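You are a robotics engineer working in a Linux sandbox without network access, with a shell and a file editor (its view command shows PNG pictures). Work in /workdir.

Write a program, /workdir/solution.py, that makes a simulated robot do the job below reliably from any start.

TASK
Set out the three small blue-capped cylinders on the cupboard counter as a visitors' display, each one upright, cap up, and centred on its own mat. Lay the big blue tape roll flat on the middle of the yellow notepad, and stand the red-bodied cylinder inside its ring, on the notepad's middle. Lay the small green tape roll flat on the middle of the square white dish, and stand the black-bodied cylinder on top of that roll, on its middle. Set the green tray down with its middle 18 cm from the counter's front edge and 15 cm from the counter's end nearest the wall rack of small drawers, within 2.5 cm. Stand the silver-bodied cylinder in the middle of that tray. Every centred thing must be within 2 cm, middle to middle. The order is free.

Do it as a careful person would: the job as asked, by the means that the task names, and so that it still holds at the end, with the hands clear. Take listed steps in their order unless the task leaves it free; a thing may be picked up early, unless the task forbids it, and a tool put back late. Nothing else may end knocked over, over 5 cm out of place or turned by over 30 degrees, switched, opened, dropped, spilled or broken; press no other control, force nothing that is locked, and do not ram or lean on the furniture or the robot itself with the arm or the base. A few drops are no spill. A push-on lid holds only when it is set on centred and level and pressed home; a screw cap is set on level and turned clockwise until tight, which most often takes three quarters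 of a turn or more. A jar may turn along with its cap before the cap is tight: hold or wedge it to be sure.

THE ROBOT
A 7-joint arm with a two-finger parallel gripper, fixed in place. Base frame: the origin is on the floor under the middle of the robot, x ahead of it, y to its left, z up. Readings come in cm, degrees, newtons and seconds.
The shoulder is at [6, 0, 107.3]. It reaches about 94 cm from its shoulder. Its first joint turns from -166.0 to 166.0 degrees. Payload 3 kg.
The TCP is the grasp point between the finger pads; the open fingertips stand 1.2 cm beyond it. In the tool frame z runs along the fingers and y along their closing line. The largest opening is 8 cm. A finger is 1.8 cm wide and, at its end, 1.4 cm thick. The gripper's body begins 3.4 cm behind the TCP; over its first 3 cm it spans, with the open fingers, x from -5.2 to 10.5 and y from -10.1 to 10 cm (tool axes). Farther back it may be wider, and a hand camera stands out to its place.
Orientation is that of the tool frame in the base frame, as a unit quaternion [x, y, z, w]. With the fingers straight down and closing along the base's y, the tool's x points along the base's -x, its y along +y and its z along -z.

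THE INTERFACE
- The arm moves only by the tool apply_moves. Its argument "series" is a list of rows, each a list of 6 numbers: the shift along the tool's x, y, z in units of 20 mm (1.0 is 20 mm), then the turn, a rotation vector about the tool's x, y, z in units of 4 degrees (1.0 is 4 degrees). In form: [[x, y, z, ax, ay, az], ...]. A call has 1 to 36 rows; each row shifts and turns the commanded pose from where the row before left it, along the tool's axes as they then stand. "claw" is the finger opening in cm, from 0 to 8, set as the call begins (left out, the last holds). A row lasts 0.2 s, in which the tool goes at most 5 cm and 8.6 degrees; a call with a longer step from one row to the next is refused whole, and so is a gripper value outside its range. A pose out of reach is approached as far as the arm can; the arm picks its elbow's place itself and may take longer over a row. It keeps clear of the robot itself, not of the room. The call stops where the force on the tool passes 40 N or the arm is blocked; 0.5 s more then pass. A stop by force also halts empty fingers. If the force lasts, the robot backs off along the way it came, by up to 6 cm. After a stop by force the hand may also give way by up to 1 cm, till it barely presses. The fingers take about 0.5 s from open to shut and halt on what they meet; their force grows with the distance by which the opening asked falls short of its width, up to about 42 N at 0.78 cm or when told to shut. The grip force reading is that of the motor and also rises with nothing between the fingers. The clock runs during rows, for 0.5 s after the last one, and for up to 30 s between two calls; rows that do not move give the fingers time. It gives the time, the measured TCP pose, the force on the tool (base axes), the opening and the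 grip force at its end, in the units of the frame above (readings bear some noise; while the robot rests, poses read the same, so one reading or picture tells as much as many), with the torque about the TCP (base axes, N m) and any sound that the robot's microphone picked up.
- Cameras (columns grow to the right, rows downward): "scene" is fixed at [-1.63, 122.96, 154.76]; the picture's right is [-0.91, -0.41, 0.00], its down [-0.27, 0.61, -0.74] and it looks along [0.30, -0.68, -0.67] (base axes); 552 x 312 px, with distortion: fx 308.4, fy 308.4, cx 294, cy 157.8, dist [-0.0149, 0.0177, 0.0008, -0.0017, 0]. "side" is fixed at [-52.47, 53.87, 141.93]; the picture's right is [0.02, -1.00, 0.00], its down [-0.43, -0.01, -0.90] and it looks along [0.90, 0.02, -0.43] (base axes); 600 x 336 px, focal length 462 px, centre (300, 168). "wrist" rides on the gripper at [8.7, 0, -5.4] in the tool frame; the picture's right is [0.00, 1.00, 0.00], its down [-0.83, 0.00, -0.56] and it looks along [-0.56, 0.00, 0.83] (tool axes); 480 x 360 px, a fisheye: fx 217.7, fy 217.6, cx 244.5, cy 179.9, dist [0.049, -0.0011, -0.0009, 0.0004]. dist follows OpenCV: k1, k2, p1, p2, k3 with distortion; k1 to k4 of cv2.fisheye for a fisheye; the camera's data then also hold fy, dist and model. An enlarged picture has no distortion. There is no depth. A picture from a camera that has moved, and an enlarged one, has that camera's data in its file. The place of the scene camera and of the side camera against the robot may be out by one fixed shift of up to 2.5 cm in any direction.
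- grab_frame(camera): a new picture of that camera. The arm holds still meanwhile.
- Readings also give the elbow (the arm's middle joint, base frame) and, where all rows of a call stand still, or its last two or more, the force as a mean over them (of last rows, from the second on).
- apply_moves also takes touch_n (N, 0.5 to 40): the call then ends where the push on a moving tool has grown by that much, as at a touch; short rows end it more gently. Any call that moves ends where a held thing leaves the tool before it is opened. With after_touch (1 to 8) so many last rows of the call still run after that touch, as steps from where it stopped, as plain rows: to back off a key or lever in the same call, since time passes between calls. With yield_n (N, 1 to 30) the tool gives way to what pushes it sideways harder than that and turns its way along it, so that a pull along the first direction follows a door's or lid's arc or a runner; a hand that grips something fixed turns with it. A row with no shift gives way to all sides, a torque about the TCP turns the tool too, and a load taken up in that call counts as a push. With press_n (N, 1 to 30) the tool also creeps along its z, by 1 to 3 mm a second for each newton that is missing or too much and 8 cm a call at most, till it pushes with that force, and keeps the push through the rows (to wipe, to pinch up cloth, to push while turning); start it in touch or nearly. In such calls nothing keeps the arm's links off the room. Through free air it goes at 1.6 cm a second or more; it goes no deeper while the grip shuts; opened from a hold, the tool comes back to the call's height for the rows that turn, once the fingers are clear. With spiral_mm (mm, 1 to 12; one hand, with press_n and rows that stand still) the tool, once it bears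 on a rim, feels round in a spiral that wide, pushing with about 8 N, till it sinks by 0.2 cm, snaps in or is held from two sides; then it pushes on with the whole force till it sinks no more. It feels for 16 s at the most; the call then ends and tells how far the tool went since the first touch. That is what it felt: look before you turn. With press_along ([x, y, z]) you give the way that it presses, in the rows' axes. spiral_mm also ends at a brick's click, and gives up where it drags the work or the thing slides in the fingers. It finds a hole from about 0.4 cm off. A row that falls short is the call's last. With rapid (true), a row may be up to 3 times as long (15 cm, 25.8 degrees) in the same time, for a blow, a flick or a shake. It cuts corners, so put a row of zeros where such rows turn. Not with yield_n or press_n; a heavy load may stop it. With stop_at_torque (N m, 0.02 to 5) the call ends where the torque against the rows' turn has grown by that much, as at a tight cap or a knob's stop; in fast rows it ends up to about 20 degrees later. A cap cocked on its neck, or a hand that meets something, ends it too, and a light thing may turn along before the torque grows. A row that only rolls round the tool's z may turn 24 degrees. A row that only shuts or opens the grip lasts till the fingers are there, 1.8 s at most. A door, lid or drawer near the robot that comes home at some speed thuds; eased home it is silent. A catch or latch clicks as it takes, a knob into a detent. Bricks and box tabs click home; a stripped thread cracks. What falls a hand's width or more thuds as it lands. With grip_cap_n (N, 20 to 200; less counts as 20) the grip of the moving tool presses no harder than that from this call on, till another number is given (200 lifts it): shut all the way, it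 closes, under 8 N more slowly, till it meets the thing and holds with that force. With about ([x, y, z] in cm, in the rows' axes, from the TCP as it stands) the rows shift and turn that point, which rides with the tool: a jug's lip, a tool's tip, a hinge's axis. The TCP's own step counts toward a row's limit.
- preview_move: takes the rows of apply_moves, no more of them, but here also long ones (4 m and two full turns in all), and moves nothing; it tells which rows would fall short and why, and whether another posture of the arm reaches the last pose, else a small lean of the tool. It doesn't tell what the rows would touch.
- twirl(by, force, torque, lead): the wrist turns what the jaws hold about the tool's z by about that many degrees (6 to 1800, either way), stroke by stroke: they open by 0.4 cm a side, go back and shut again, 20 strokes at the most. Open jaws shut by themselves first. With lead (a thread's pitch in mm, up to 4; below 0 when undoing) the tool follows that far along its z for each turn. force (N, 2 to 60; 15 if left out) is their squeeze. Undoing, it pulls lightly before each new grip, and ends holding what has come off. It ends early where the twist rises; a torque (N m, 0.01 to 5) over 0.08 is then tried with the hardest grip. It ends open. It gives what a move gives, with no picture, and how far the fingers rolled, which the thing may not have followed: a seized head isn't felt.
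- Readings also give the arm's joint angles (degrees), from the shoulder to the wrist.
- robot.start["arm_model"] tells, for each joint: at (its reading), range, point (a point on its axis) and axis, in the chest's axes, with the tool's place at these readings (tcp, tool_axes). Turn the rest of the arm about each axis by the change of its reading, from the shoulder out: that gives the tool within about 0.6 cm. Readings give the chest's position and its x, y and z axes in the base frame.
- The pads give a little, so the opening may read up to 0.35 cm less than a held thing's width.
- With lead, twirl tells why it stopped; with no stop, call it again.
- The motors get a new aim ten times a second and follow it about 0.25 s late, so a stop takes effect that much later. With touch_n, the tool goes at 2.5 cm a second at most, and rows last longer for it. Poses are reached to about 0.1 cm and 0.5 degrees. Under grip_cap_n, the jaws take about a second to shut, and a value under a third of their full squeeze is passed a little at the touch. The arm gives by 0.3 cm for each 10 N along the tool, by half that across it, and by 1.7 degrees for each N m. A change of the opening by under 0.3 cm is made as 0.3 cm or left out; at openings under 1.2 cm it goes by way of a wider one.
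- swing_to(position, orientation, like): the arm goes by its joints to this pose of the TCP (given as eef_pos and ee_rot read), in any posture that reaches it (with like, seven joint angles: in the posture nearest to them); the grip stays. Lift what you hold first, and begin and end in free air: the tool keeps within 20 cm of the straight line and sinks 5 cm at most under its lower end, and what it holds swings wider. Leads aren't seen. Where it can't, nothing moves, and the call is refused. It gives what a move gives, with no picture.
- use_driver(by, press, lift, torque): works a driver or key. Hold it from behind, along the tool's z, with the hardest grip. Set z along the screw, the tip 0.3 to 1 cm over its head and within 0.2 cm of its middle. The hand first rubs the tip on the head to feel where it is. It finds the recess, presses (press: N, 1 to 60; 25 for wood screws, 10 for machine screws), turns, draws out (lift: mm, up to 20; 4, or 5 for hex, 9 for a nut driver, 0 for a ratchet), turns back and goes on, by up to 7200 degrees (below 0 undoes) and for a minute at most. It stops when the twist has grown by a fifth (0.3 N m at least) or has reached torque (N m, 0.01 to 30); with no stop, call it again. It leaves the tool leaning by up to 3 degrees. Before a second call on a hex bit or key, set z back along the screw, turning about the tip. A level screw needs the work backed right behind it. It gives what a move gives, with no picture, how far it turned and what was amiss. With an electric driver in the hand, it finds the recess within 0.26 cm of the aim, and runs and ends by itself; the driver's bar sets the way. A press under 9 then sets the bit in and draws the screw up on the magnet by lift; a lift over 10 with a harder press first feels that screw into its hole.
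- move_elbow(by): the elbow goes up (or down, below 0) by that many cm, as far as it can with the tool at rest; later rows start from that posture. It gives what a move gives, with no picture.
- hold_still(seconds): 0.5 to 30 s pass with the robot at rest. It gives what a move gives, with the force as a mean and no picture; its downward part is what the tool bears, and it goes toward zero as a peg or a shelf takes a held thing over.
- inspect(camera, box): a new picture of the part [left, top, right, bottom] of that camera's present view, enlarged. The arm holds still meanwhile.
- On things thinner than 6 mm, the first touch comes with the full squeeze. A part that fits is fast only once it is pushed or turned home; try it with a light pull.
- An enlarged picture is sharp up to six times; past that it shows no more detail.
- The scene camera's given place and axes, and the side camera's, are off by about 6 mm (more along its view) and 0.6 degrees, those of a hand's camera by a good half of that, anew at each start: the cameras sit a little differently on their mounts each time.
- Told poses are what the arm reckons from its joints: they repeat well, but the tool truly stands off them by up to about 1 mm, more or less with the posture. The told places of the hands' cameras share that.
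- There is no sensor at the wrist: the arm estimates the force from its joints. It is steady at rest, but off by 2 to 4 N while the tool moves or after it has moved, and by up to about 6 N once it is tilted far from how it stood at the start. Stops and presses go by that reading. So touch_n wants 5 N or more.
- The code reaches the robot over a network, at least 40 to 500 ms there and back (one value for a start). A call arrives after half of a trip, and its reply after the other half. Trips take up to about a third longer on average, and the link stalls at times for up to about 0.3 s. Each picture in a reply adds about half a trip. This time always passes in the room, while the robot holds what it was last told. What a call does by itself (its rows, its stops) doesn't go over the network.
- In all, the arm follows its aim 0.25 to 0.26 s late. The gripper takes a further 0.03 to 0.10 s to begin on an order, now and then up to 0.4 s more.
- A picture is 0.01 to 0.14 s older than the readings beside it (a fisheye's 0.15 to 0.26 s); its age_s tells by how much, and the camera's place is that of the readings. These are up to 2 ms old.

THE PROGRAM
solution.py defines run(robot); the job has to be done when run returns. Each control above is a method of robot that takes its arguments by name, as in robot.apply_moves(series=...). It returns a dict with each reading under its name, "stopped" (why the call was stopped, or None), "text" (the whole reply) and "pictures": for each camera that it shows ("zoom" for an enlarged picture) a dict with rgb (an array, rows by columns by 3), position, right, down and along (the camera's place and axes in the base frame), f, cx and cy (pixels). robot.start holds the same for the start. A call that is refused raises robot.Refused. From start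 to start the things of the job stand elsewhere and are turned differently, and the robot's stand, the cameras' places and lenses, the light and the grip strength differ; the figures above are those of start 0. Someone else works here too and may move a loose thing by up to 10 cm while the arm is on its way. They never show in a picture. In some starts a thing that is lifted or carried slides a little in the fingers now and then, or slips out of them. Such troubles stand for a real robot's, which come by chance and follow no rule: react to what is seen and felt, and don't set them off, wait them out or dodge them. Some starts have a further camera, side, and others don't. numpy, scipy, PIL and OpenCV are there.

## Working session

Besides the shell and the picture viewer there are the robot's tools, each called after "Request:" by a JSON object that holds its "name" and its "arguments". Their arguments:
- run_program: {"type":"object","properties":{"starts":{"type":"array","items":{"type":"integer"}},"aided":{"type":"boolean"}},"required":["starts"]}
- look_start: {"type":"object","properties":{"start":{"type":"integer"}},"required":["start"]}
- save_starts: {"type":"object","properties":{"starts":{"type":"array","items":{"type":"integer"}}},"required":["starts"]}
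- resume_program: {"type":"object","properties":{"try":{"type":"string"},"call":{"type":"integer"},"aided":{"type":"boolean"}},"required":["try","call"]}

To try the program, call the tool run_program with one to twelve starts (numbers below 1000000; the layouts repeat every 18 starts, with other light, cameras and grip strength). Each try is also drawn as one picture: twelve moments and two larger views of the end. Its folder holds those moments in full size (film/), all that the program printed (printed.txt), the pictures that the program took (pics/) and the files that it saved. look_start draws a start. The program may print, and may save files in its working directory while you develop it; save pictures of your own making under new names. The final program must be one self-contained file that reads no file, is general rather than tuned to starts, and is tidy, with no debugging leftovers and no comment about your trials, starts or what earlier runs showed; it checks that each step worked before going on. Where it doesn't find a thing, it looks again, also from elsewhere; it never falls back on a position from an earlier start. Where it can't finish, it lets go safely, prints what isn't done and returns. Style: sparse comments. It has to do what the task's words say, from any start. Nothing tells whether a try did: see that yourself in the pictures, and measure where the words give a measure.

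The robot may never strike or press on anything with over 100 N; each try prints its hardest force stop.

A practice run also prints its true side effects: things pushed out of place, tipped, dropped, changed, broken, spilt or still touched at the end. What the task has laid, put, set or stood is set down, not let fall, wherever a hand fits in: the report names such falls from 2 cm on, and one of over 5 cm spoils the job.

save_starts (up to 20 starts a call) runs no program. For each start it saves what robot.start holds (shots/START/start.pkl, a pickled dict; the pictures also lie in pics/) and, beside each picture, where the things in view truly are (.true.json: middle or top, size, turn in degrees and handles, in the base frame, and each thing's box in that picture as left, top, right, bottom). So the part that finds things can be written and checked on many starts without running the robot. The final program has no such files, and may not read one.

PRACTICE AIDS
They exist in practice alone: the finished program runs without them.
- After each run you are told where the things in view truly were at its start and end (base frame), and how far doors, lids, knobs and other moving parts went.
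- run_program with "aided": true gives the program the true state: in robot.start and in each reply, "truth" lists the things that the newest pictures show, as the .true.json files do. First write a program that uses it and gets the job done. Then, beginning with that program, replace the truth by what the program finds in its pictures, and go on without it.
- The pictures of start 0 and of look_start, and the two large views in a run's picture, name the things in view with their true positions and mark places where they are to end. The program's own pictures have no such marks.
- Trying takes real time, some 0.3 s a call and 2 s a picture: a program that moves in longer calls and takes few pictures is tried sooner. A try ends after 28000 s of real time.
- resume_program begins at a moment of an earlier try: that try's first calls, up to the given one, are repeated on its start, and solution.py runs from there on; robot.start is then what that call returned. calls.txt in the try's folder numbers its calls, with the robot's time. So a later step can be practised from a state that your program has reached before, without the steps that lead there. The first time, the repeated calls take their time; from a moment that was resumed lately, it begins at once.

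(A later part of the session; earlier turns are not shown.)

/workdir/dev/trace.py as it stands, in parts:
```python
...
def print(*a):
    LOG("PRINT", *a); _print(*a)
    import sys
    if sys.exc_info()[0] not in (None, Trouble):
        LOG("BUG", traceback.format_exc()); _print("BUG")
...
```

Request:
{"name": "run_program", "arguments": {"starts": [31000,31019,31038,31057,31076,31095,31114,31133,31152,31171,31190,31209]}}

```text
start 31000: the program ran to its end; ended at 403 s after 205 calls; force stops 0; side effects: none; picture: runs/035_start31000/film.png
truly, at the start (base frame, cm): masking tape middle [45.4, 41.1, 90.7], turned -10.0 degrees; notepad middle [78.6, 16.1, 89.9], turned -84.0 degrees; finished large-bore cylinder middle [53.0, 16.0, 90.7], turned 180.0 degrees; insulating tape middle [37.1, 4.1, 90.4], turned 5.0 degrees; weighing dish top [36.9, 25.4, 89.8], turned 100.0 degrees; finished small-bore cylinder middle [53.0, 27.0, 90.7], turned -180.0 degrees; finished goods tray middle [72.2, -9.8, 90.2], turned -90.0 degrees; cupboard counter top [55.0, 20.0, 89.5], turned -180.0 degrees; finished large-bore cylinder middle [42.0, 17.0, 90.7], turned -180.0 degrees; finished goods tray top [72.2, -9.8, 89.8], turned -90.0 degrees; weighing dish middle [36.9, 25.4, 90.0], turned 100.0 degrees; cylinder cap middle [42.0, 17.0, 92.0], turned 180.0 degrees; cylinder cap middle [53.0, 27.0, 92.0], turned 180.0 degrees; cylinder cap middle [53.0, 16.0, 92.0], turned 180.0 degrees; batch card middle [45.0, 5.0, 89.7], its own corners [[41.2, 11.3, 89.5], [41.2, -1.3, 89.5], [48.8, -1.3, 89.5], [48.8, 11.3, 89.5]], 100% lying open; sponge middle [48.0, 55.0, 91.1]
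truly, at the end (base frame, cm): masking tape middle [78.6, 17.1, 91.5], turned 136.0 degrees; notepad middle [78.6, 16.1, 89.9], turned -84.0 degrees; finished large-bore cylinder middle [78.7, 16.1, 91.5], turned -7.0 degrees; insulating tape middle [37.1, 25.5, 90.7], turned 7.0 degrees; weighing dish top [37.0, 25.5, 89.8], turned 100.0 degrees; finished small-bore cylinder middle [36.9, 25.4, 92.9], turned 175.0 degrees; finished goods tray middle [51.4, -11.7, 90.2], turned -90.0 degrees; cupboard counter top [55.0, 20.0, 89.5], turned -180.0 degrees; finished large-bore cylinder middle [51.2, -11.9, 91.0], turned -175.0 degrees; finished goods tray top [51.4, -11.7, 89.8], turned -90.0 degrees; cylinder cap middle [51.2, -11.9, 92.3], turned -175.0 degrees; large piston middle [51.2, -11.9, 91.3], turned 125.0 degrees; batch card middle [45.0, 5.0, 89.7], its own corners [[41.2, 11.3, 89.5], [41.2, -1.3, 89.5], [48.8, -1.3, 89.5], [48.8, 11.3, 89.5]], 100% lying open; cylinder cap middle [36.9, 25.4, 94.2], turned 175.0 degrees; weighing dish middle [37.0, 25.5, 90.0], turned 100.0 degrees; bolts drawer middle [87.2, -5.7, 114.1], slid to 0.0 (shut 0.0, open 10.5)
truly, parts that move: bolts drawer slides from 0 (shut) to 105 (open) mm: 0 at the start, 0 to 0 on the way, 0 at the end; rework drawer slides from 0 (shut) to 105 (open) mm: 0 at the start, 0 to 0 on the way, 0 at the end; pistons drawer slides from 0 (shut) to 105 (open) mm: 0 at the start, 0 to 0 on the way, 0 at the end; springs drawer slides from 0 (shut) to 105 (open) mm: 0 at the start, 0 to 0 on the way, 0 at the end
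The display is set out.

start 31019: the program ran to its end; ended at 319 s after 200 calls; force stops 0; side effects: none; picture: runs/035_start31019/film.png
truly, at the start (base frame, cm): masking tape middle [7.8, 65.8, 90.7], turned -135.0 degrees; notepad middle [49.5, 70.7, 89.9], turned -45.0 degrees; finished large-bore cylinder middle [29.7, 52.3, 90.7], turned -135.0 degrees; insulating tape middle [52.7, 33.9, 90.4], turned -7.0 degrees; weighing dish top [15.3, 53.8, 89.8], turned -178.0 degrees; finished small-bore cylinder middle [21.9, 60.1, 90.7], turned -135.0 degrees; finished goods tray middle [60.8, 48.1, 90.2], turned -45.0 degrees; cupboard counter top [28.3, 56.6, 89.5], turned -135.0 degrees; finished large-bore cylinder middle [21.2, 45.3, 90.7], turned -135.0 degrees; finished goods tray top [60.8, 48.1, 89.8], turned -45.0 degrees; cylinder cap middle [21.2, 45.3, 92.0], turned -135.0 degrees; cylinder cap middle [21.9, 60.1, 92.0], turned -135.0 degrees; cylinder cap middle [29.7, 52.3, 92.0], turned -135.0 degrees; weighing dish middle [15.3, 53.8, 90.0], turned -178.0 degrees; batch card middle [31.8, 38.9, 89.7], its own corners [[24.6, 40.7, 89.5], [33.6, 31.7, 89.5], [39.0, 37.1, 89.5], [30.0, 46.1, 89.5]], 100% lying open; sponge middle [-1.4, 76.4, 91.1]
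truly, at the end (base frame, cm): masking tape middle [48.6, 71.1, 91.5], turned -166.0 degrees; notepad middle [49.5, 70.7, 89.9], turned -45.0 degrees; finished large-bore cylinder middle [49.4, 70.6, 91.5], turned 23.0 degrees; insulating tape middle [15.3, 53.9, 90.7], turned -8.0 degrees; weighing dish top [15.3, 53.9, 89.8], turned -178.0 degrees; finished small-bore cylinder middle [15.4, 53.9, 92.9], turned -145.0 degrees; finished goods tray middle [48.2, 31.7, 90.2], turned -45.0 degrees; cupboard counter top [28.3, 56.6, 89.5], turned -135.0 degrees; finished large-bore cylinder middle [48.3, 31.5, 91.0], turned -139.0 degrees; finished goods tray top [48.2, 31.7, 89.8], turned -45.0 degrees; cylinder cap middle [48.3, 31.5, 92.3], turned -139.0 degrees; large piston middle [48.3, 31.5, 91.3], turned 161.0 degrees; batch card middle [31.8, 38.9, 89.7], its own corners [[24.6, 40.7, 89.5], [33.6, 31.7, 89.5], [39.0, 37.1, 89.5], [30.0, 46.1, 89.5]], 100% lying open; cylinder cap middle [15.4, 53.9, 94.2], turned -145.0 degrees; weighing dish middle [15.3, 53.9, 90.0], turned -178.0 degrees
truly, parts that move: bolts drawer slides from 0 (shut) to 105 (open) mm: 0 at the start, 0 to 0 on the way, 0 at the end; rework drawer slides from 0 (shut) to 105 (open) mm: 0 at the start, 0 to 0 on the way, 0 at the end; pistons drawer slides from 0 (shut) to 105 (open) mm: 0 at the start, 0 to 0 on the way, 0 at the end; springs drawer slides from 0 (shut) to 105 (open) mm: 0 at the start, 0 to 0 on the way, 0 at the end
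The display is set out.

start 31038: the program ran to its end; ended at 414 s after 221 calls; force stops 0; side effects: none; picture: runs/035_start31038/film.png
truly, at the start (base frame, cm): masking tape middle [40.4, 46.7, 90.7], turned 175.0 degrees; notepad middle [75.0, 20.0, 89.9], turned -90.0 degrees; finished large-bore cylinder middle [48.0, 21.0, 90.7], turned 180.0 degrees; insulating tape middle [39.9, -6.5, 90.4], turned -74.0 degrees; weighing dish top [33.8, 33.7, 89.8], turned 96.0 degrees; finished small-bore cylinder middle [48.0, 32.0, 90.7], turned -180.0 degrees; finished goods tray middle [65.1, -2.8, 90.2], turned -90.0 degrees; cupboard counter top [50.0, 25.0, 89.5], turned -180.0 degrees; finished large-bore cylinder middle [37.0, 22.0, 90.7], turned -180.0 degrees; finished goods tray top [65.1, -2.8, 89.8], turned -90.0 degrees; cylinder cap middle [48.0, 32.0, 92.0], turned 180.0 degrees; cylinder cap middle [48.0, 21.0, 92.0], turned 180.0 degrees; cylinder cap middle [37.0, 22.0, 92.0], turned 180.0 degrees; large piston middle [37.0, 22.0, 91.0], turned 120.0 degrees; weighing dish middle [33.8, 33.7, 90.0], turned 96.0 degrees; batch card middle [40.0, 10.0, 89.7], its own corners [[36.2, 16.3, 89.5], [36.2, 3.7, 89.5], [43.8, 3.7, 89.5], [43.8, 16.3, 89.5]], 100% lying open
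truly, at the end (base frame, cm): masking tape middle [74.8, 21.1, 91.5], turned 138.0 degrees; notepad middle [75.0, 20.0, 89.9], turned -90.0 degrees; finished large-bore cylinder middle [75.1, 20.1, 91.5], turned 84.0 degrees; insulating tape middle [33.8, 33.7, 90.7], turned -70.0 degrees; weighing dish top [33.9, 33.8, 89.8], turned 96.0 degrees; finished small-bore cylinder middle [33.7, 33.7, 92.9], turned 178.0 degrees; finished goods tray middle [46.7, -6.6, 90.2], turned -90.0 degrees; cupboard counter top [50.0, 25.0, 89.5], turned -180.0 degrees; finished large-bore cylinder middle [46.6, -6.8, 91.0], turned -179.0 degrees; finished goods tray top [46.7, -6.6, 89.8], turned -90.0 degrees; cylinder cap middle [46.6, -6.8, 92.3], turned -179.0 degrees; batch card middle [39.8, 9.8, 89.7], its own corners [[36.0, 16.1, 89.5], [36.1, 3.4, 89.5], [43.7, 3.5, 89.5], [43.6, 16.1, 89.5]], 100% lying open; bolts drawer middle [82.2, -0.7, 114.1], slid to 0.0 (shut 0.0, open 10.5); rework drawer middle [82.2, -10.1, 114.1], slid to 0.0 (shut 0.0, open 10.5); pistons drawer middle [82.2, 8.7, 114.1], slid to 0.0 (shut 0.0, open 10.5); springs drawer middle [82.2, 18.1, 114.1], slid to 0.0 (shut 0.0, open 10.5)
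truly, parts that move: bolts drawer slides from 0 (shut) to 105 (open) mm: 0 at the start, 0 to 0 on the way, 0 at the end; rework drawer slides from 0 (shut) to 105 (open) mm: 0 at the start, 0 to 0 on the way, 0 at the end; pistons drawer slides from 0 (shut) to 105 (open) mm: 0 at the start, 0 to 0 on the way, 0 at the end; springs drawer slides from 0 (shut) to 105 (open) mm: 0 at the start, 0 to 0 on the way, 0 at the end
Trying again: the green tray slipped out of the fingers.
Trying again: the red cylinder slipped out of the fingers.
The display is set out.

start 31057: the program ran to its end; ended at 349 s after 209 calls; force stops 0; side effects: none; picture: runs/035_start31057/film.png
truly, at the start (base frame, cm): masking tape middle [1.3, 59.5, 90.7], turned 130.0 degrees; notepad middle [45.9, 67.2, 89.9], turned -45.0 degrees; finished large-bore cylinder middle [26.2, 48.8, 90.7], turned -135.0 degrees; insulating tape middle [42.3, 37.9, 90.4], turned -116.0 degrees; weighing dish top [10.6, 46.7, 89.8], turned 113.0 degrees; finished small-bore cylinder middle [18.4, 56.6, 90.7], turned -135.0 degrees; finished goods tray middle [57.1, 42.0, 90.2], turned -45.0 degrees; cupboard counter top [24.7, 53.0, 89.5], turned -135.0 degrees; finished large-bore cylinder middle [17.7, 41.7, 90.7], turned -135.0 degrees; finished goods tray top [57.1, 42.0, 89.8], turned -45.0 degrees; weighing dish middle [10.6, 46.7, 90.0], turned 113.0 degrees; cylinder cap middle [18.4, 56.6, 92.0], turned -135.0 degrees; cylinder cap middle [17.7, 41.7, 92.0], turned -135.0 degrees; sponge middle [-5.0, 72.8, 91.1]; cylinder cap middle [26.2, 48.8, 92.0], turned -135.0 degrees; batch card middle [28.3, 35.4, 89.7], its own corners [[21.1, 37.2, 89.5], [30.1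, 28.2, 89.5], [35.4, 33.6, 89.5], [26.5, 42.5, 89.5]], 100% lying open
truly, at the end (base frame, cm): masking tape middle [45.1, 67.7, 91.5], turned 99.0 degrees; notepad middle [45.9, 67.2, 89.9], turned -45.0 degrees; finished large-bore cylinder middle [46.0, 67.1, 91.5], turned 37.0 degrees; insulating tape middle [10.6, 46.7, 90.7], turned -111.0 degrees; weighing dish top [10.6, 46.8, 89.8], turned 113.0 degrees; finished small-bore cylinder middle [10.6, 46.6, 92.9], turned -144.0 degrees; finished goods tray middle [44.5, 28.1, 90.2], turned -45.0 degrees; cupboard counter top [24.7, 53.0, 89.5], turned -135.0 degrees; finished large-bore cylinder middle [44.7, 27.8, 91.0], turned -128.0 degrees; finished goods tray top [44.5, 28.1, 89.8], turned -45.0 degrees; cylinder cap middle [44.7, 27.8, 92.3], turned -128.0 degrees; large piston middle [44.7, 27.8, 91.3], turned 172.0 degrees; batch card middle [28.3, 35.4, 89.7], its own corners [[21.1, 37.2, 89.5], [30.1, 28.2, 89.5], [35.4, 33.6, 89.5], [26.5, 42.5, 89.5]], 100% lying open; cylinder cap middle [10.6, 46.6, 94.2], turned -144.0 degrees; weighing dish middle [10.6, 46.8, 90.0], turned 113.0 degrees; bolts drawer middle [65.6, 57.6, 114.1], slid to 0.0 (shut 0.0, open 10.5)
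truly, parts that move: rework drawer slides from 0 (shut) to 105 (open) mm: 0 at the start, 0 to 0 on the way, 0 at the end; bolts drawer slides from 0 (shut) to 105 (open) mm: 0 at the start, 0 to 0 on the way, 0 at the end; pistons drawer slides from 0 (shut) to 105 (open) mm: 0 at the start, 0 to 0 on the way, 0 at the end; springs drawer slides from 0 (shut) to 105 (open) mm: 0 at the start, 0 to 0 on the way, 0 at the end
The display is set out.

start 31076: the program ran to its end; ended at 435 s after 206 calls; force stops 0; side effects: none; picture: runs/035_start31076/film.png
truly, at the start (base frame, cm): masking tape middle [7.8, 63.8, 90.7], turned -42.0 degrees; notepad middle [46.9, 71.3, 89.9], turned 141.0 degrees; finished large-bore cylinder middle [29.7, 52.3, 90.7], turned -135.0 degrees; insulating tape middle [47.8, 40.0, 90.4], turned 153.0 degrees; weighing dish top [13.0, 50.3, 89.8], turned 16.0 degrees; finished small-bore cylinder middle [21.9, 60.1, 90.7], turned -135.0 degrees; finished goods tray middle [59.2, 46.9, 90.2], turned -45.0 degrees; cupboard counter top [28.3, 56.6, 89.5], turned -135.0 degrees; finished large-bore cylinder middle [21.2, 45.3, 90.7], turned -135.0 degrees; finished goods tray top [59.2, 46.9, 89.8], turned -45.0 degrees; batch card middle [31.8, 38.9, 89.7], its own corners [[24.7, 40.7, 89.5], [33.6, 31.7, 89.5], [39.0, 37.1, 89.5], [30.0, 46.1, 89.5]], 100% lying open
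truly, at the end (base frame, cm): masking tape middle [47.7, 70.7, 91.5], turned 83.0 degrees; notepad middle [46.9, 71.3, 89.9], turned 141.0 degrees; finished large-bore cylinder middle [46.9, 71.5, 91.5], turned 40.0 degrees; insulating tape middle [12.9, 50.4, 90.7], turned 147.0 degrees; weighing dish top [13.0, 50.3, 89.8], turned 16.0 degrees; finished small-bore cylinder middle [13.0, 50.4, 92.9], turned -143.0 degrees; finished goods tray middle [48.2, 31.6, 90.2], turned -45.0 degrees; cupboard counter top [28.3, 56.6, 89.5], turned -135.0 degrees; finished large-bore cylinder middle [48.3, 31.3, 91.0], turned -140.0 degrees; finished goods tray top [48.2, 31.6, 89.8], turned -45.0 degrees; cylinder cap middle [48.3, 31.3, 92.3], turned -140.0 degrees; large piston middle [48.4, 31.4, 91.3], turned 160.0 degrees; batch card middle [31.8, 38.9, 89.7], its own corners [[24.7, 40.7, 89.5], [33.6, 31.7, 89.5], [39.0, 37.1, 89.5], [30.0, 46.1, 89.5]], 100% lying open; cylinder cap middle [13.0, 50.4, 94.2], turned -143.0 degrees; weighing dish middle [13.0, 50.3, 90.0], turned 16.0 degrees
truly, parts that move: bolts drawer slides from 0 (shut) to 105 (open) mm: 0 at the start, 0 to 0 on the way, 0 at the end; rework drawer slides from 0 (shut) to 105 (open) mm: 0 at the start, 0 to 0 on the way, 0 at the end; pistons drawer slides from 0 (shut) to 105 (open) mm: 0 at the start, 0 to 0 on the way, 0 at the end; springs drawer slides from 0 (shut) to 105 (open) mm: 0 at the start, 0 to 0 on the way, 0 at the end
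Trying again: the blue tape roll is no longer where it was.
The display is set out.

start 31095: the program ran to its end; ended at 323 s after 201 calls; force stops 0; side effects: none; picture: runs/035_start31095/film.png
truly, at the start (base frame, cm): masking tape middle [36.6, 39.1, 90.7], turned 78.0 degrees; notepad middle [66.7, 15.2, 89.9], turned -88.0 degrees; finished large-bore cylinder middle [48.0, 16.0, 90.7], turned 180.0 degrees; insulating tape middle [52.1, -16.0, 90.4], turned 121.0 degrees; weighing dish top [32.6, 26.1, 89.8], turned -73.0 degrees; finished small-bore cylinder middle [48.0, 27.0, 90.7], turned 180.0 degrees; finished goods tray middle [68.6, -10.2, 90.2], turned -90.0 degrees; cupboard counter top [50.0, 20.0, 89.5], turned 180.0 degrees; finished large-bore cylinder middle [37.0, 17.0, 90.7], turned 180.0 degrees; finished goods tray top [68.6, -10.2, 89.8], turned -90.0 degrees; batch card middle [40.0, 5.0, 89.7], its own corners [[36.2, 11.3, 89.5], [36.2, -1.4, 89.5], [43.8, -1.4, 89.5], [43.8, 11.3, 89.5]], 100% lying open; rework drawer middle [82.2, -15.1, 114.1], slid to 0.0 (shut 0.0, open 10.5); bolts drawer middle [82.2, -5.7, 114.1], slid to 0.0 (shut 0.0, open 10.5); rubber stamp middle [80.0, -21.0, 93.3], turned 180.0 degrees; cylinder cap middle [48.0, 16.0, 92.0], turned 180.0 degrees; pistons drawer middle [82.2, 3.7, 114.1], slid to 0.0 (shut 0.0, open 10.5)
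truly, at the end (base frame, cm): masking tape middle [65.9, 14.9, 91.5], turned 84.0 degrees; notepad middle [66.7, 15.2, 89.9], turned -88.0 degrees; finished large-bore cylinder middle [66.9, 14.9, 91.5], turned 143.0 degrees; insulating tape middle [32.7, 26.1, 90.7], turned 125.0 degrees; weighing dish top [32.7, 26.2, 89.8], turned -73.0 degrees; finished small-bore cylinder middle [32.6, 26.1, 92.9], turned 177.0 degrees; finished goods tray middle [46.8, -11.7, 90.2], turned -89.0 degrees; cupboard counter top [50.0, 20.0, 89.5], turned 180.0 degrees; finished large-bore cylinder middle [46.8, -11.8, 91.0], turned -180.0 degrees; finished goods tray top [46.8, -11.7, 89.8], turned -89.0 degrees; cylinder cap middle [46.8, -11.8, 92.3], turned -180.0 degrees; large piston middle [46.8, -11.8, 91.3], turned 120.0 degrees; batch card middle [40.0, 5.0, 89.7], its own corners [[36.2, 11.3, 89.5], [36.2, -1.4, 89.5], [43.8, -1.4, 89.5], [43.8, 11.3, 89.5]], 100% lying open; bolts drawer middle [82.2, -5.7, 114.1], slid to 0.0 (shut 0.0, open 10.5); cylinder cap middle [66.9, 14.9, 92.8], turned 143.0 degrees; rework drawer middle [82.2, -15.1, 114.1], slid to 0.0 (shut 0.0, open 10.5)
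truly, parts that move: rework drawer slides from 0 (shut) to 105 (open) mm: 0 at the start, 0 to 0 on the way, 0 at the end; bolts drawer slides from 0 (shut) to 105 (open) mm: 0 at the start, 0 to 0 on the way, 0 at the end; pistons drawer slides from 0 (shut) to 105 (open) mm: 0 at the start, 0 to 0 on the way, 0 at the end; springs drawer slides from 0 (shut) to 105 (open) mm: 0 at the start, 0 to 0 on the way, 0 at the end
The display is set out.

start 31114: the program ran to its end; ended at 320 s after 196 calls; force stops 0; side effects: none; picture: runs/035_start31114/film.png
truly, at the start (base frame, cm): masking tape middle [7.8, 65.8, 90.7], turned -135.0 degrees; notepad middle [49.5, 70.7, 89.9], turned -45.0 degrees; finished large-bore cylinder middle [29.7, 52.3, 90.7], turned -135.0 degrees; insulating tape middle [37.7, 47.3, 90.4], turned 53.0 degrees; weighing dish top [12.3, 49.6, 89.8], turned -169.0 degrees; finished small-bore cylinder middle [21.9, 60.1, 90.7], turned -135.0 degrees; finished goods tray middle [63.0, 49.4, 90.2], turned -45.0 degrees; cupboard counter top [28.3, 56.6, 89.5], turned -135.0 degrees; finished large-bore cylinder middle [21.2, 45.3, 90.7], turned -135.0 degrees; finished goods tray top [63.0, 49.4, 89.8], turned -45.0 degrees; weighing dish middle [12.3, 49.6, 90.0], turned -169.0 degrees; cylinder cap middle [21.2, 45.3, 92.0], turned -135.0 degrees; cylinder cap middle [21.9, 60.1, 92.0], turned -135.0 degrees; cylinder cap middle [29.7, 52.3, 92.0], turned -135.0 degrees; batch card middle [31.8, 38.9, 89.7], its own corners [[24.6, 40.7, 89.5], [33.6, 31.7, 89.5], [39.0, 37.1, 89.5], [30.0, 46.1, 89.5]], 100% lying open; sponge middle [-1.4, 76.4, 91.1]
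truly, at the end (base frame, cm): masking tape middle [48.7, 71.3, 91.5], turned -165.0 degrees; notepad middle [49.5, 70.7, 89.9], turned -45.0 degrees; finished large-bore cylinder middle [49.6, 70.7, 91.5], turned 23.0 degrees; insulating tape middle [12.3, 49.8, 90.7], turned 50.0 degrees; weighing dish top [12.3, 49.7, 89.8], turned -169.0 degrees; finished small-bore cylinder middle [12.3, 49.8, 92.9], turned -142.0 degrees; finished goods tray middle [48.0, 31.6, 90.2], turned -45.0 degrees; cupboard counter top [28.3, 56.6, 89.5], turned -135.0 degrees; finished large-bore cylinder middle [48.2, 31.3, 91.0], turned -140.0 degrees; finished goods tray top [48.0, 31.6, 89.8], turned -45.0 degrees; cylinder cap middle [48.2, 31.3, 92.3], turned -140.0 degrees; large piston middle [48.2, 31.2, 91.3], turned 161.0 degrees; batch card middle [31.8, 38.9, 89.7], its own corners [[24.6, 40.7, 89.5], [33.6, 31.7, 89.5], [39.0, 37.1, 89.5], [30.0, 46.1, 89.5]], 100% lying open; cylinder cap middle [12.3, 49.8, 94.2], turned -142.0 degrees; weighing dish middle [12.3, 49.7, 90.0], turned -169.0 degrees
truly, parts that move: bolts drawer slides from 0 (shut) to 105 (open) mm: 0 at the start, 0 to 0 on the way, 0 at the end; rework drawer slides from 0 (shut) to 105 (open) mm: 0 at the start, 0 to 0 on the way, 0 at the end; pistons drawer slides from 0 (shut) to 105 (open) mm: 0 at the start, 0 to 0 on the way, 0 at the end; springs drawer slides from 0 (shut) to 105 (open) mm: 0 at the start, 0 to 0 on the way, 0 at the end
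The display is set out.

start 31133: the program ran to its end; ended at 320 s after 197 calls; force stops 0; side effects: none; picture: runs/035_start31133/film.png
truly, at the start (base frame, cm): masking tape middle [11.1, 66.5, 90.7], turned -138.0 degrees; notepad middle [46.3, 66.5, 89.9], turned 138.0 degrees; finished large-bore cylinder middle [29.7, 52.3, 90.7], turned -135.0 degrees; insulating tape middle [38.9, 26.7, 90.4], turned -124.0 degrees; weighing dish top [9.1, 50.7, 89.8], turned 145.0 degrees; finished small-bore cylinder middle [21.9, 60.1, 90.7], turned -135.0 degrees; finished goods tray middle [62.3, 50.0, 90.2], turned -45.0 degrees; cupboard counter top [28.3, 56.6, 89.5], turned -135.0 degrees; finished large-bore cylinder middle [21.2, 45.3, 90.7], turned -135.0 degrees; finished goods tray top [62.3, 50.0, 89.8], turned -45.0 degrees; cylinder cap middle [21.2, 45.3, 92.0], turned -135.0 degrees; cylinder cap middle [29.7, 52.3, 92.0], turned -135.0 degrees; cylinder cap middle [21.9, 60.1, 92.0], turned -135.0 degrees; batch card middle [31.8, 38.9, 89.7], its own corners [[24.7, 40.7, 89.5], [33.6, 31.7, 89.5], [39.0, 37.1, 89.5], [30.0, 46.1, 89.5]], 100% lying open; weighing dish middle [9.1, 50.7, 90.0], turned 145.0 degrees; springs drawer middle [55.9, 74.4, 114.1], slid to 0.0 (shut 0.0, open 10.5)
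truly, at the end (base frame, cm): masking tape middle [47.2, 65.9, 91.5], turned -180.0 degrees; notepad middle [46.3, 66.5, 89.9], turned 138.0 degrees; finished large-bore cylinder middle [46.6, 66.8, 91.5], turned -142.0 degrees; insulating tape middle [9.1, 50.8, 90.7], turned -122.0 degrees; weighing dish top [9.1, 50.7, 89.8], turned 145.0 degrees; finished small-bore cylinder middle [9.1, 50.8, 92.9], turned -138.0 degrees; finished goods tray middle [48.1, 31.5, 90.2], turned -45.0 degrees; cupboard counter top [28.3, 56.6, 89.5], turned -135.0 degrees; finished large-bore cylinder middle [48.3, 31.2, 91.0], turned -139.0 degrees; finished goods tray top [48.1, 31.5, 89.8], turned -45.0 degrees; cylinder cap middle [48.3, 31.2, 92.3], turned -139.0 degrees; large piston middle [48.3, 31.2, 91.3], turned 161.0 degrees; batch card middle [31.8, 38.9, 89.7], its own corners [[24.7, 40.7, 89.5], [33.6, 31.7, 89.5], [39.0, 37.1, 89.5], [30.0, 46.1, 89.5]], 100% lying open; cylinder cap middle [9.1, 50.8, 94.2], turned -138.0 degrees
truly, parts that move: springs drawer slides from 0 (shut) to 105 (open) mm: 0 at the start, 0 to 0 on the way, 0 at the end; bolts drawer slides from 0 (shut) to 105 (open) mm: 0 at the start, 0 to 0 on the way, 0 at the end; rework drawer slides from 0 (shut) to 105 (open) mm: 0 at the start, 0 to 0 on the way, 0 at the end; pistons drawer slides from 0 (shut) to 105 (open) mm: 0 at the start, 0 to 0 on the way, 0 at the end
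The display is set out.

start 31152: the program ran to its end; ended at 312 s after 200 calls; force stops 0; side effects: none; picture: runs/035_start31152/film.png
truly, at the start (base frame, cm): masking tape middle [4.2, 55.2, 90.7], turned -135.0 degrees; notepad middle [42.4, 58.9, 89.9], turned 128.0 degrees; finished large-bore cylinder middle [26.2, 41.7, 90.7], turned -135.0 degrees; insulating tape middle [37.6, 17.8, 90.4], turned -74.0 degrees; weighing dish top [6.3, 40.8, 89.8], turned -145.0 degrees; finished small-bore cylinder middle [18.4, 49.5, 90.7], turned -135.0 degrees; finished goods tray middle [58.8, 39.4, 90.2], turned -45.0 degrees; cupboard counter top [24.7, 46.0, 89.5], turned -135.0 degrees; finished large-bore cylinder middle [17.7, 34.6, 90.7], turned -135.0 degrees; finished goods tray top [58.8, 39.4, 89.8], turned -45.0 degrees; cylinder cap middle [18.4, 49.5, 92.0], turned -135.0 degrees; weighing dish middle [6.3, 40.8, 90.0], turned -145.0 degrees; cylinder cap middle [17.7, 34.6, 92.0], turned -135.0 degrees; cylinder cap middle [26.2, 41.7, 92.0], turned -135.0 degrees; sponge middle [-4.9, 65.8, 91.1]; batch card middle [28.3, 28.3, 89.7], its own corners [[21.1, 30.1, 89.5], [30.1, 21.1, 89.5], [35.5, 26.5, 89.5], [26.5, 35.5, 89.5]], 100% lying open
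truly, at the end (base frame, cm): masking tape middle [41.5, 59.7, 91.5], turned -154.0 degrees; notepad middle [42.4, 58.9, 89.9], turned 128.0 degrees; finished large-bore cylinder middle [42.4, 59.1, 91.5], turned 39.0 degrees; insulating tape middle [6.3, 40.9, 90.7], turned -74.0 degrees; weighing dish top [6.3, 41.0, 89.8], turned -145.0 degrees; finished small-bore cylinder middle [6.3, 40.8, 92.9], turned -137.0 degrees; finished goods tray middle [44.7, 21.2, 90.2], turned -45.0 degrees; cupboard counter top [24.7, 46.0, 89.5], turned -135.0 degrees; finished large-bore cylinder middle [44.7, 21.1, 91.0], turned -133.0 degrees; finished goods tray top [44.7, 21.2, 89.8], turned -45.0 degrees; cylinder cap middle [44.7, 21.1, 92.3], turned -133.0 degrees; large piston middle [44.7, 21.1, 91.3], turned 167.0 degrees; batch card middle [28.3, 28.3, 89.7], its own corners [[21.1, 30.1, 89.5], [30.1, 21.1, 89.5], [35.5, 26.5, 89.5], [26.5, 35.5, 89.5]], 100% lying open; bolts drawer middle [65.7, 50.5, 114.1], slid to 0.0 (shut 0.0, open 10.5); rework drawer middle [72.3, 43.9, 114.1], slid to 0.0 (shut 0.0, open 10.5); pistons drawer middle [59.0, 57.2, 114.1], slid to 0.0 (shut 0.0, open 10.5)
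truly, parts that move: bolts drawer slides from 0 (shut) to 105 (open) mm: 0 at the start, 0 to 0 on the way, 0 at the end; rework drawer slides from 0 (shut) to 105 (open) mm: 0 at the start, 0 to 0 on the way, 0 at the end; pistons drawer slides from 0 (shut) to 105 (open) mm: 0 at the start, 0 to 0 on the way, 0 at the end; springs drawer slides from 0 (shut) to 105 (open) mm: 0 at the start, 0 to 0 on the way, 0 at the end
The display is set out.

start 31171: the program ran to its end; ended at 366 s after 229 calls; force stops 0; side effects: none; picture: runs/035_start31171/film.png
truly, at the start (base frame, cm): masking tape middle [5.7, 55.8, 90.7], turned -155.0 degrees; notepad middle [49.5, 63.6, 89.9], turned -45.0 degrees; finished large-bore cylinder middle [29.7, 45.3, 90.7], turned -135.0 degrees; insulating tape middle [38.7, 40.6, 90.4], turned 39.0 degrees; weighing dish top [16.5, 44.3, 89.8], turned 51.0 degrees; finished small-bore cylinder middle [21.9, 53.0, 90.7], turned -135.0 degrees; finished goods tray middle [62.4, 40.0, 90.2], turned -45.0 degrees; cupboard counter top [28.3, 49.5, 89.5], turned -135.0 degrees; finished large-bore cylinder middle [21.2, 38.2, 90.7], turned -135.0 degrees; finished goods tray top [62.4, 40.0, 89.8], turned -45.0 degrees; cylinder cap middle [21.9, 53.0, 92.0], turned -135.0 degrees; cylinder cap middle [29.7, 45.3, 92.0], turned -135.0 degrees; small piston middle [21.9, 53.0, 91.0], turned -165.0 degrees; cylinder cap middle [21.2, 38.2, 92.0], turned -135.0 degrees; weighing dish middle [16.5, 44.3, 90.0], turned 51.0 degrees; large piston middle [21.2, 38.2, 91.0], turned 165.0 degrees
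truly, at the end (base frame, cm): masking tape middle [48.7, 64.4, 91.5], turned 26.0 degrees; notepad middle [49.5, 63.6, 89.9], turned -45.0 degrees; finished large-bore cylinder middle [49.5, 63.7, 91.5], turned 36.0 degrees; insulating tape middle [16.6, 44.3, 90.7], turned 34.0 degrees; weighing dish top [16.5, 44.3, 89.8], turned 51.0 degrees; finished small-bore cylinder middle [16.6, 44.2, 92.9], turned -132.0 degrees; finished goods tray middle [48.2, 24.5, 90.2], turned -45.0 degrees; cupboard counter top [28.3, 49.5, 89.5], turned -135.0 degrees; finished large-bore cylinder middle [48.5, 24.4, 91.0], turned -122.0 degrees; finished goods tray top [48.2, 24.5, 89.8], turned -45.0 degrees; cylinder cap middle [48.5, 24.4, 92.3], turned -122.0 degrees; large piston middle [48.5, 24.4, 91.3], turned 170.0 degrees; batch card middle [31.8, 31.8, 89.7], its own corners [[24.6, 33.6, 89.5], [33.6, 24.7, 89.5], [39.0, 30.0, 89.5], [30.0, 39.0, 89.5]], 100% lying open; cylinder cap middle [16.6, 44.2, 94.2], turned -132.0 degrees; weighing dish middle [16.5, 44.3, 90.0], turned 51.0 degrees; bolts drawer middle [69.2, 54.1, 114.1], slid to 0.0 (shut 0.0, open 10.5)
truly, parts that move: bolts drawer slides from 0 (shut) to 105 (open) mm: 0 at the start, 0 to 0 on the way, 0 at the end; pistons drawer slides from 0 (shut) to 105 (open) mm: 0 at the start, 0 to 0 on the way, 0 at the end; rework drawer slides from 0 (shut) to 105 (open) mm: 0 at the start, 0 to 0 on the way, 0 at the end; springs drawer slides from 0 (shut) to 105 (open) mm: 0 at the start, 0 to 0 on the way, 0 at the end
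Trying again: the silver cylinder slipped out of the fingers.
Trying again: the blue tape roll slipped out of the fingers.
The display is set out.

start 31190: the program ran to its end; ended at 376 s after 207 calls; force stops 0; side effects: none; picture: runs/035_start31190/film.png
truly, at the start (base frame, cm): masking tape middle [44.6, 40.7, 90.7], turned 82.0 degrees; notepad middle [80.0, 15.0, 89.9], turned -90.0 degrees; finished large-bore cylinder middle [53.0, 16.0, 90.7], turned 180.0 degrees; insulating tape middle [44.6, -11.6, 90.4], turned 117.0 degrees; weighing dish top [37.1, 24.9, 89.8], turned -82.0 degrees; finished small-bore cylinder middle [53.0, 27.0, 90.7], turned 180.0 degrees; finished goods tray middle [74.6, -8.9, 90.2], turned -90.0 degrees; cupboard counter top [55.0, 20.0, 89.5], turned 180.0 degrees; finished large-bore cylinder middle [42.0, 17.0, 90.7], turned 180.0 degrees; finished goods tray top [74.6, -8.9, 89.8], turned -90.0 degrees; batch card middle [45.0, 5.0, 89.7], its own corners [[41.2, 11.3, 89.5], [41.2, -1.4, 89.5], [48.8, -1.4, 89.5], [48.8, 11.3, 89.5]], 100% lying open
truly, at the end (base frame, cm): masking tape middle [79.7, 16.2, 91.5], turned -134.0 degrees; notepad middle [80.0, 15.0, 89.9], turned -90.0 degrees; finished large-bore cylinder middle [79.9, 15.0, 91.5], turned -7.0 degrees; insulating tape middle [37.1, 24.9, 90.7], turned 112.0 degrees; weighing dish top [37.1, 24.9, 89.8], turned -82.0 degrees; finished small-bore cylinder middle [37.1, 24.9, 92.9], turned 174.0 degrees; finished goods tray middle [51.4, -11.8, 90.2], turned -90.0 degrees; cupboard counter top [55.0, 20.0, 89.5], turned 180.0 degrees; finished large-bore cylinder middle [51.3, -12.1, 91.0], turned -175.0 degrees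; finished goods tray top [51.4, -11.8, 89.8], turned -90.0 degrees; cylinder cap middle [51.3, -12.1, 92.3], turned -175.0 degrees; large piston middle [51.3, -12.1, 91.3], turned 125.0 degrees; batch card middle [45.0, 5.0, 89.7], its own corners [[41.2, 11.3, 89.5], [41.2, -1.4, 89.5], [48.8, -1.4, 89.5], [48.8, 11.3, 89.5]], 100% lying open; cylinder cap middle [37.1, 24.9, 94.2], turned 174.0 degrees; weighing dish middle [37.1, 24.9, 90.0], turned -82.0 degrees; bolts drawer middle [87.2, -5.7, 114.1], slid to 0.0 (shut 0.0, open 10.5)
truly, parts that move: bolts drawer slides from 0 (shut) to 105 (open) mm: 0 at the start, 0 to 0 on the way, 0 at the end; rework drawer slides from 0 (shut) to 105 (open) mm: 0 at the start, 0 to 0 on the way, 0 at the end; pistons drawer slides from 0 (shut) to 105 (open) mm: 0 at the start, 0 to 0 on the way, 0 at the end; springs drawer slides from 0 (shut) to 105 (open) mm: 0 at the start, 0 to 0 on the way, 0 at the end
The display is set out.

start 31209: the program ran to its end; ended at 296 s after 195 calls; force stops 0; side effects: none; picture: runs/035_start31209/film.png
truly, at the start (base frame, cm): masking tape middle [0.7, 65.8, 90.7], turned -135.0 degrees; notepad middle [42.4, 70.7, 89.9], turned -45.0 degrees; finished large-bore cylinder middle [22.6, 52.3, 90.7], turned -135.0 degrees; insulating tape middle [40.9, 32.0, 90.4], turned 102.0 degrees; weighing dish top [8.9, 54.0, 89.8], turned 150.0 degrees; finished small-bore cylinder middle [14.8, 60.1, 90.7], turned -135.0 degrees; finished goods tray middle [54.9, 49.9, 90.2], turned -45.0 degrees; cupboard counter top [21.2, 56.6, 89.5], turned -135.0 degrees; finished large-bore cylinder middle [14.1, 45.3, 90.7], turned -135.0 degrees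; finished goods tray top [54.9, 49.9, 89.8], turned -45.0 degrees; cylinder cap middle [14.1, 45.3, 92.0], turned -135.0 degrees; batch card middle [24.7, 38.9, 89.7], its own corners [[17.6, 40.7, 89.5], [26.5, 31.7, 89.5], [31.9, 37.1, 89.5], [22.9, 46.1, 89.5]], 100% lying open; large piston middle [14.1, 45.3, 91.0], turned 165.0 degrees; cylinder cap middle [22.6, 52.3, 92.0], turned -135.0 degrees; weighing dish middle [8.9, 54.0, 90.0], turned 150.0 degrees; cylinder cap middle [14.8, 60.1, 92.0], turned -135.0 degrees
truly, at the end (base frame, cm): masking tape middle [41.6, 71.3, 91.5], turned -167.0 degrees; notepad middle [42.4, 70.7, 89.9], turned -45.0 degrees; finished large-bore cylinder middle [42.5, 70.7, 91.5], turned 35.0 degrees; insulating tape middle [8.9, 54.0, 90.7], turned 101.0 degrees; weighing dish top [8.9, 54.1, 89.8], turned 150.0 degrees; finished small-bore cylinder middle [8.9, 54.0, 92.9], turned -130.0 degrees; finished goods tray middle [41.1, 31.7, 90.2], turned -45.0 degrees; cupboard counter top [21.2, 56.6, 89.5], turned -135.0 degrees; finished large-bore cylinder middle [41.3, 31.5, 91.0], turned -128.0 degrees; finished goods tray top [41.1, 31.7, 89.8], turned -45.0 degrees; cylinder cap middle [41.3, 31.5, 92.3], turned -128.0 degrees; large piston middle [41.3, 31.5, 91.3], turned 172.0 degrees; batch card middle [24.7, 38.9, 89.7], its own corners [[17.6, 40.7, 89.5], [26.5, 31.7, 89.5], [31.9, 37.1, 89.5], [22.9, 46.1, 89.5]], 100% lying open; cylinder cap middle [8.9, 54.0, 94.2], turned -130.0 degrees; rework drawer middle [68.8, 54.5, 114.1], slid to 0.0 (shut 0.0, open 10.5); bolts drawer middle [62.1, 61.1, 114.1], slid to 0.0 (shut 0.0, open 10.5)
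truly, parts that move: rework drawer slides from 0 (shut) to 105 (open) mm: 0 at the start, 0 to 0 on the way, 0 at the end; bolts drawer slides from 0 (shut) to 105 (open) mm: 0 at the start, 0 to 0 on the way, 0 at the end; pistons drawer slides from 0 (shut) to 105 (open) mm: 0 at the start, 0 to 0 on the way, 0 at the end; springs drawer slides from 0 (shut) to 105 (open) mm: 0 at the start, 0 to 0 on the way, 0 at the end
The display is set out.
```

```bash
cd /workdir && cat > /tmp/final.py <<'E'
import numpy as np
# start: ring, pad, red, roll, dish, black, tray, counter, yaw, silver
R={
31000:((78.6,17.1),(78.6,16.1),(78.7,16.1),(37.1,25.5),(37.0,25.5),(36.9,25.4),(51.4,-11.7),(55,20),180,(51.2,-11.9)),
31019:((48.6,71.1),(49.5,70.7),(49.4,70.6),(15.3,53.9),(15.3,53.9),(15.4,53.9),(48.2,31.7),(28.3,56.6),-135,(48.3,31.5)),
31038:((74.8,21.1),(75,20),(75.1,20.1),(33.8,33.7),(33.9,33.8),(33.7,33.7),(46.7,-6.6),(50,25),180,(46.6,-6.8)),
31057:((45.1,67.7),(45.9,67.2),(46,67.1),(10.6,46.7),(10.6,46.8),(10.6,46.6),(44.5,28.1),(24.7,53),-135,(44.7,27.8)),
31076:((47.7,70.7),(46.9,71.3),(46.9,71.5),(12.9,50.4),(13,50.3),(13,50.4),(48.2,31.6),(28.3,56.6),-135,(48.3,31.3)),
31095:((65.9,14.9),(66.7,15.2),(66.9,14.9),(32.7,26.1),(32.7,26.2),(32.6,26.1),(46.8,-11.7),(50,20),180,(46.8,-11.8)),
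31114:((48.7,71.3),(49.5,70.7),(49.6,70.7),(12.3,49.8),(12.3,49.7),(12.3,49.8),(48,31.6),(28.3,56.6),-135,(48.2,31.3)),
31133:((47.2,65.9),(46.3,66.5),(46.6,66.8),(9.1,50.8),(9.1,50.7),(9.1,50.8),(48.1,31.5),(28.3,56.6),-135,(48.3,31.2)),
31152:((41.5,59.7),(42.4,58.9),(42.4,59.1),(6.3,40.9),(6.3,41),(6.3,40.8),(44.7,21.2),(24.7,46),-135,(44.7,21.1)),
31171:((48.7,64.4),(49.5,63.6),(49.5,63.7),(16.6,44.3),(16.5,44.3),(16.6,44.2),(48.2,24.5),(28.3,49.5),-135,(48.5,24.4)),
31190:((79.7,16.2),(80,15),(79.9,15),(37.1,24.9),(37.1,24.9),(37.1,24.9),(51.4,-11.8),(55,20),180,(51.3,-12.1)),
31209:((41.6,71.3),(42.4,70.7),(42.5,70.7),(8.9,54),(8.9,54.1),(8.9,54),(41.1,31.7),(21.2,56.6),-135,(41.3,31.5))}
h=lambda a:np.array([np.cos(np.radians(a)),np.sin(np.radians(a))]);d=lambda a,b:np.hypot(*np.subtract(a,b))
for s,(ring,pad,red,roll,dish,black,tray,c,yaw,silver) in R.items():
    g=np.array(c)-4*h(yaw+180)-31*h(yaw+270)
    print(s,'ring %.1f red %.1f roll %.1f black %.1f tray %.1f silver %.1f'%(d(ring,pad),d(red,pad),d(roll,dish),d(black,roll),d(tray,g),d(silver,tray)))
E
python /tmp/final.py; ls runs/035_start31000/film runs/035_start31000/pics | head -30
python - <<'E'
import glob
from PIL import Image, ImageDraw
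ds=sorted(glob.glob('/workdir/runs/035_*'))
tiles=[]
for d in ds:
    fs=sorted(glob.glob(d+'/film/*.png'))
    print(d,fs[-3:],Image.open(fs[-1]).size)
E
```

```text
31000 ring 1.0 red 0.1 roll 0.1 black 0.2 tray 0.8 silver 0.3
31019 ring 1.0 red 0.1 roll 0.0 black 0.1 tray 0.8 silver 0.2
31038 ring 1.1 red 0.1 roll 0.1 black 0.1 tray 0.9 silver 0.2
31057 ring 0.9 red 0.1 roll 0.1 black 0.1 tray 0.7 silver 0.4
31076 ring 1.0 red 0.2 roll 0.1 black 0.1 tray 0.8 silver 0.3
31095 ring 0.9 red 0.4 roll 0.1 black 0.1 tray 1.1 silver 0.1
31114 ring 1.0 red 0.1 roll 0.1 black 0.0 tray 0.7 silver 0.4
31133 ring 1.1 red 0.4 roll 0.1 black 0.0 tray 0.8 silver 0.4
31152 ring 1.2 red 0.2 roll 0.1 black 0.1 tray 0.9 silver 0.1
31171 ring 1.1 red 0.1 roll 0.1 black 0.1 tray 0.8 silver 0.3
31190 ring 1.2 red 0.1 roll 0.0 black 0.0 tray 0.9 silver 0.3
31209 ring 1.0 red 0.1 roll 0.1 black 0.0 tray 0.8 silver 0.3
runs/035_start31000/film:
00_0s.png
01_23s.png
02_43s.png
03_75s.png
04_95s.png
05_124s.png
06_149s.png
07_187s.png
08_220s.png
09_276s.png
10_326s.png
11_403s.png

runs/035_start31000/pics:
000_scene.json
000_scene.png
000_side.json
000_side.png
000_wrist.json
000_wrist.png
005_wrist.json
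005_wrist.png
010_wrist.json
010_wrist.png
015_wrist.json
015_wrist.png
020_wrist.json
020_wrist.png
025_wrist.json
/workdir/runs/035_start31000 ['/workdir/runs/035_start31000/film/09_276s.png', '/workdir/runs/035_start31000/film/10_326s.png', '/workdir/runs/035_start31000/film/11_403s.png'] (640, 400)
/workdir/runs/035_start31019 ['/workdir/runs/035_start31019/film/09_234s.png', '/workdir/runs/035_start31019/film/10_274s.png', '/workdir/runs/035_start31019/film/11_319s.png'] (640, 400)
/workdir/runs/035_start31038 ['/workdir/runs/035_start31038/film/09_285s.png', '/workdir/runs/035_start31038/film/10_339s.png', '/workdir/runs/035_start31038/film/11_414s.png'] (640, 400)
/workdir/runs/035_start31057 ['/workdir/runs/035_start31057/film/09_252s.png', '/workdir/runs/035_start31057/film/10_311s.png', '/workdir/runs/035_start31057/film/11_349s.png'] (640, 400)
/workdir/runs/035_start31076 ['/workdir/runs/035_start31076/film/09_313s.png', '/workdir/runs/035_start31076/film/10_369s.png', '/workdir/runs/035_start31076/film/11_435s.png'] (640, 400)
/workdir/runs/035_start31095 ['/workdir/runs/035_start31095/film/09_233s.png', '/workdir/runs/035_start31095/film/10_275s.png', '/workdir/runs/035_start31095/film/11_323s.png'] (640, 400)
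/workdir/runs/035_start31114 ['/workdir/runs/035_start31114/film/09_238s.png', '/workdir/runs/035_start31114/film/10_280s.png', '/workdir/runs/035_start31114/film/11_320s.png'] (640, 400)
/workdir/runs/035_start31133 ['/workdir/runs/035_start31133/film/09_239s.png', '/workdir/runs/035_start31133/film/10_280s.png', '/workdir/runs/035_start31133/film/11_320s.png'] (640, 400)
/workdir/runs/035_start31152 ['/workdir/runs/035_start31152/film/09_230s.png', '/workdir/runs/035_start31152/film/10_276s.png', '/workdir/runs/035_start31152/film/11_312s.png'] (640, 400)
/workdir/runs/035_start31171 ['/workdir/runs/035_start31171/film/09_246s.png', '/workdir/runs/035_start31171/film/10_310s.png', '/workdir/runs/035_start31171/film/11_366s.png'] (640, 400)
/workdir/runs/035_start31190 ['/workdir/runs/035_start31190/film/09_270s.png', '/workdir/runs/035_start31190/film/10_333s.png', '/workdir/runs/035_start31190/film/11_376s.png'] (640, 400)
/workdir/runs/035_start31209 ['/workdir/runs/035_start31209/film/09_218s.png', '/workdir/runs/035_start31209/film/10_257s.png', '/workdir/runs/035_start31209/film/11_296s.png'] (640, 400)
```

```bash
cd /workdir && python - <<'E'
import glob, numpy as np, cv2
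ds=sorted(glob.glob('runs/035_*'))
tiles=[]
for d in ds:
    fs=sorted(glob.glob(d+'/film/*.png'))
    im=cv2.imread(fs[-1]); f=im.astype(float)
    y=(np.minimum(f[...,1],f[...,2])-f[...,0]>35).astype(np.uint8)
    n,l,st,c=cv2.connectedComponentsWithStats(y); k=1+np.argmax(st[1:,4]); cx,cy=c[k].astype(int)
    x0=int(np.clip(cx-75,0,640-260)); y0=int(np.clip(cy-105,0,400-200))
    t=cv2.resize(im[y0:y0+200,x0:x0+260],None,fx=1.9,fy=1.9,interpolation=cv2.INTER_CUBIC)
    t=cv2.convertScaleAbs(t,alpha=1.25)
    cv2.putText(t,d[-5:],(4,18),0,0.6,(0,0,255),2); tiles.append(t)
cv2.imwrite('final_ends.png',np.vstack([np.hstack(tiles[i:i+4]) for i in (0,4,8)]))
E
```

```text
(no output)
```

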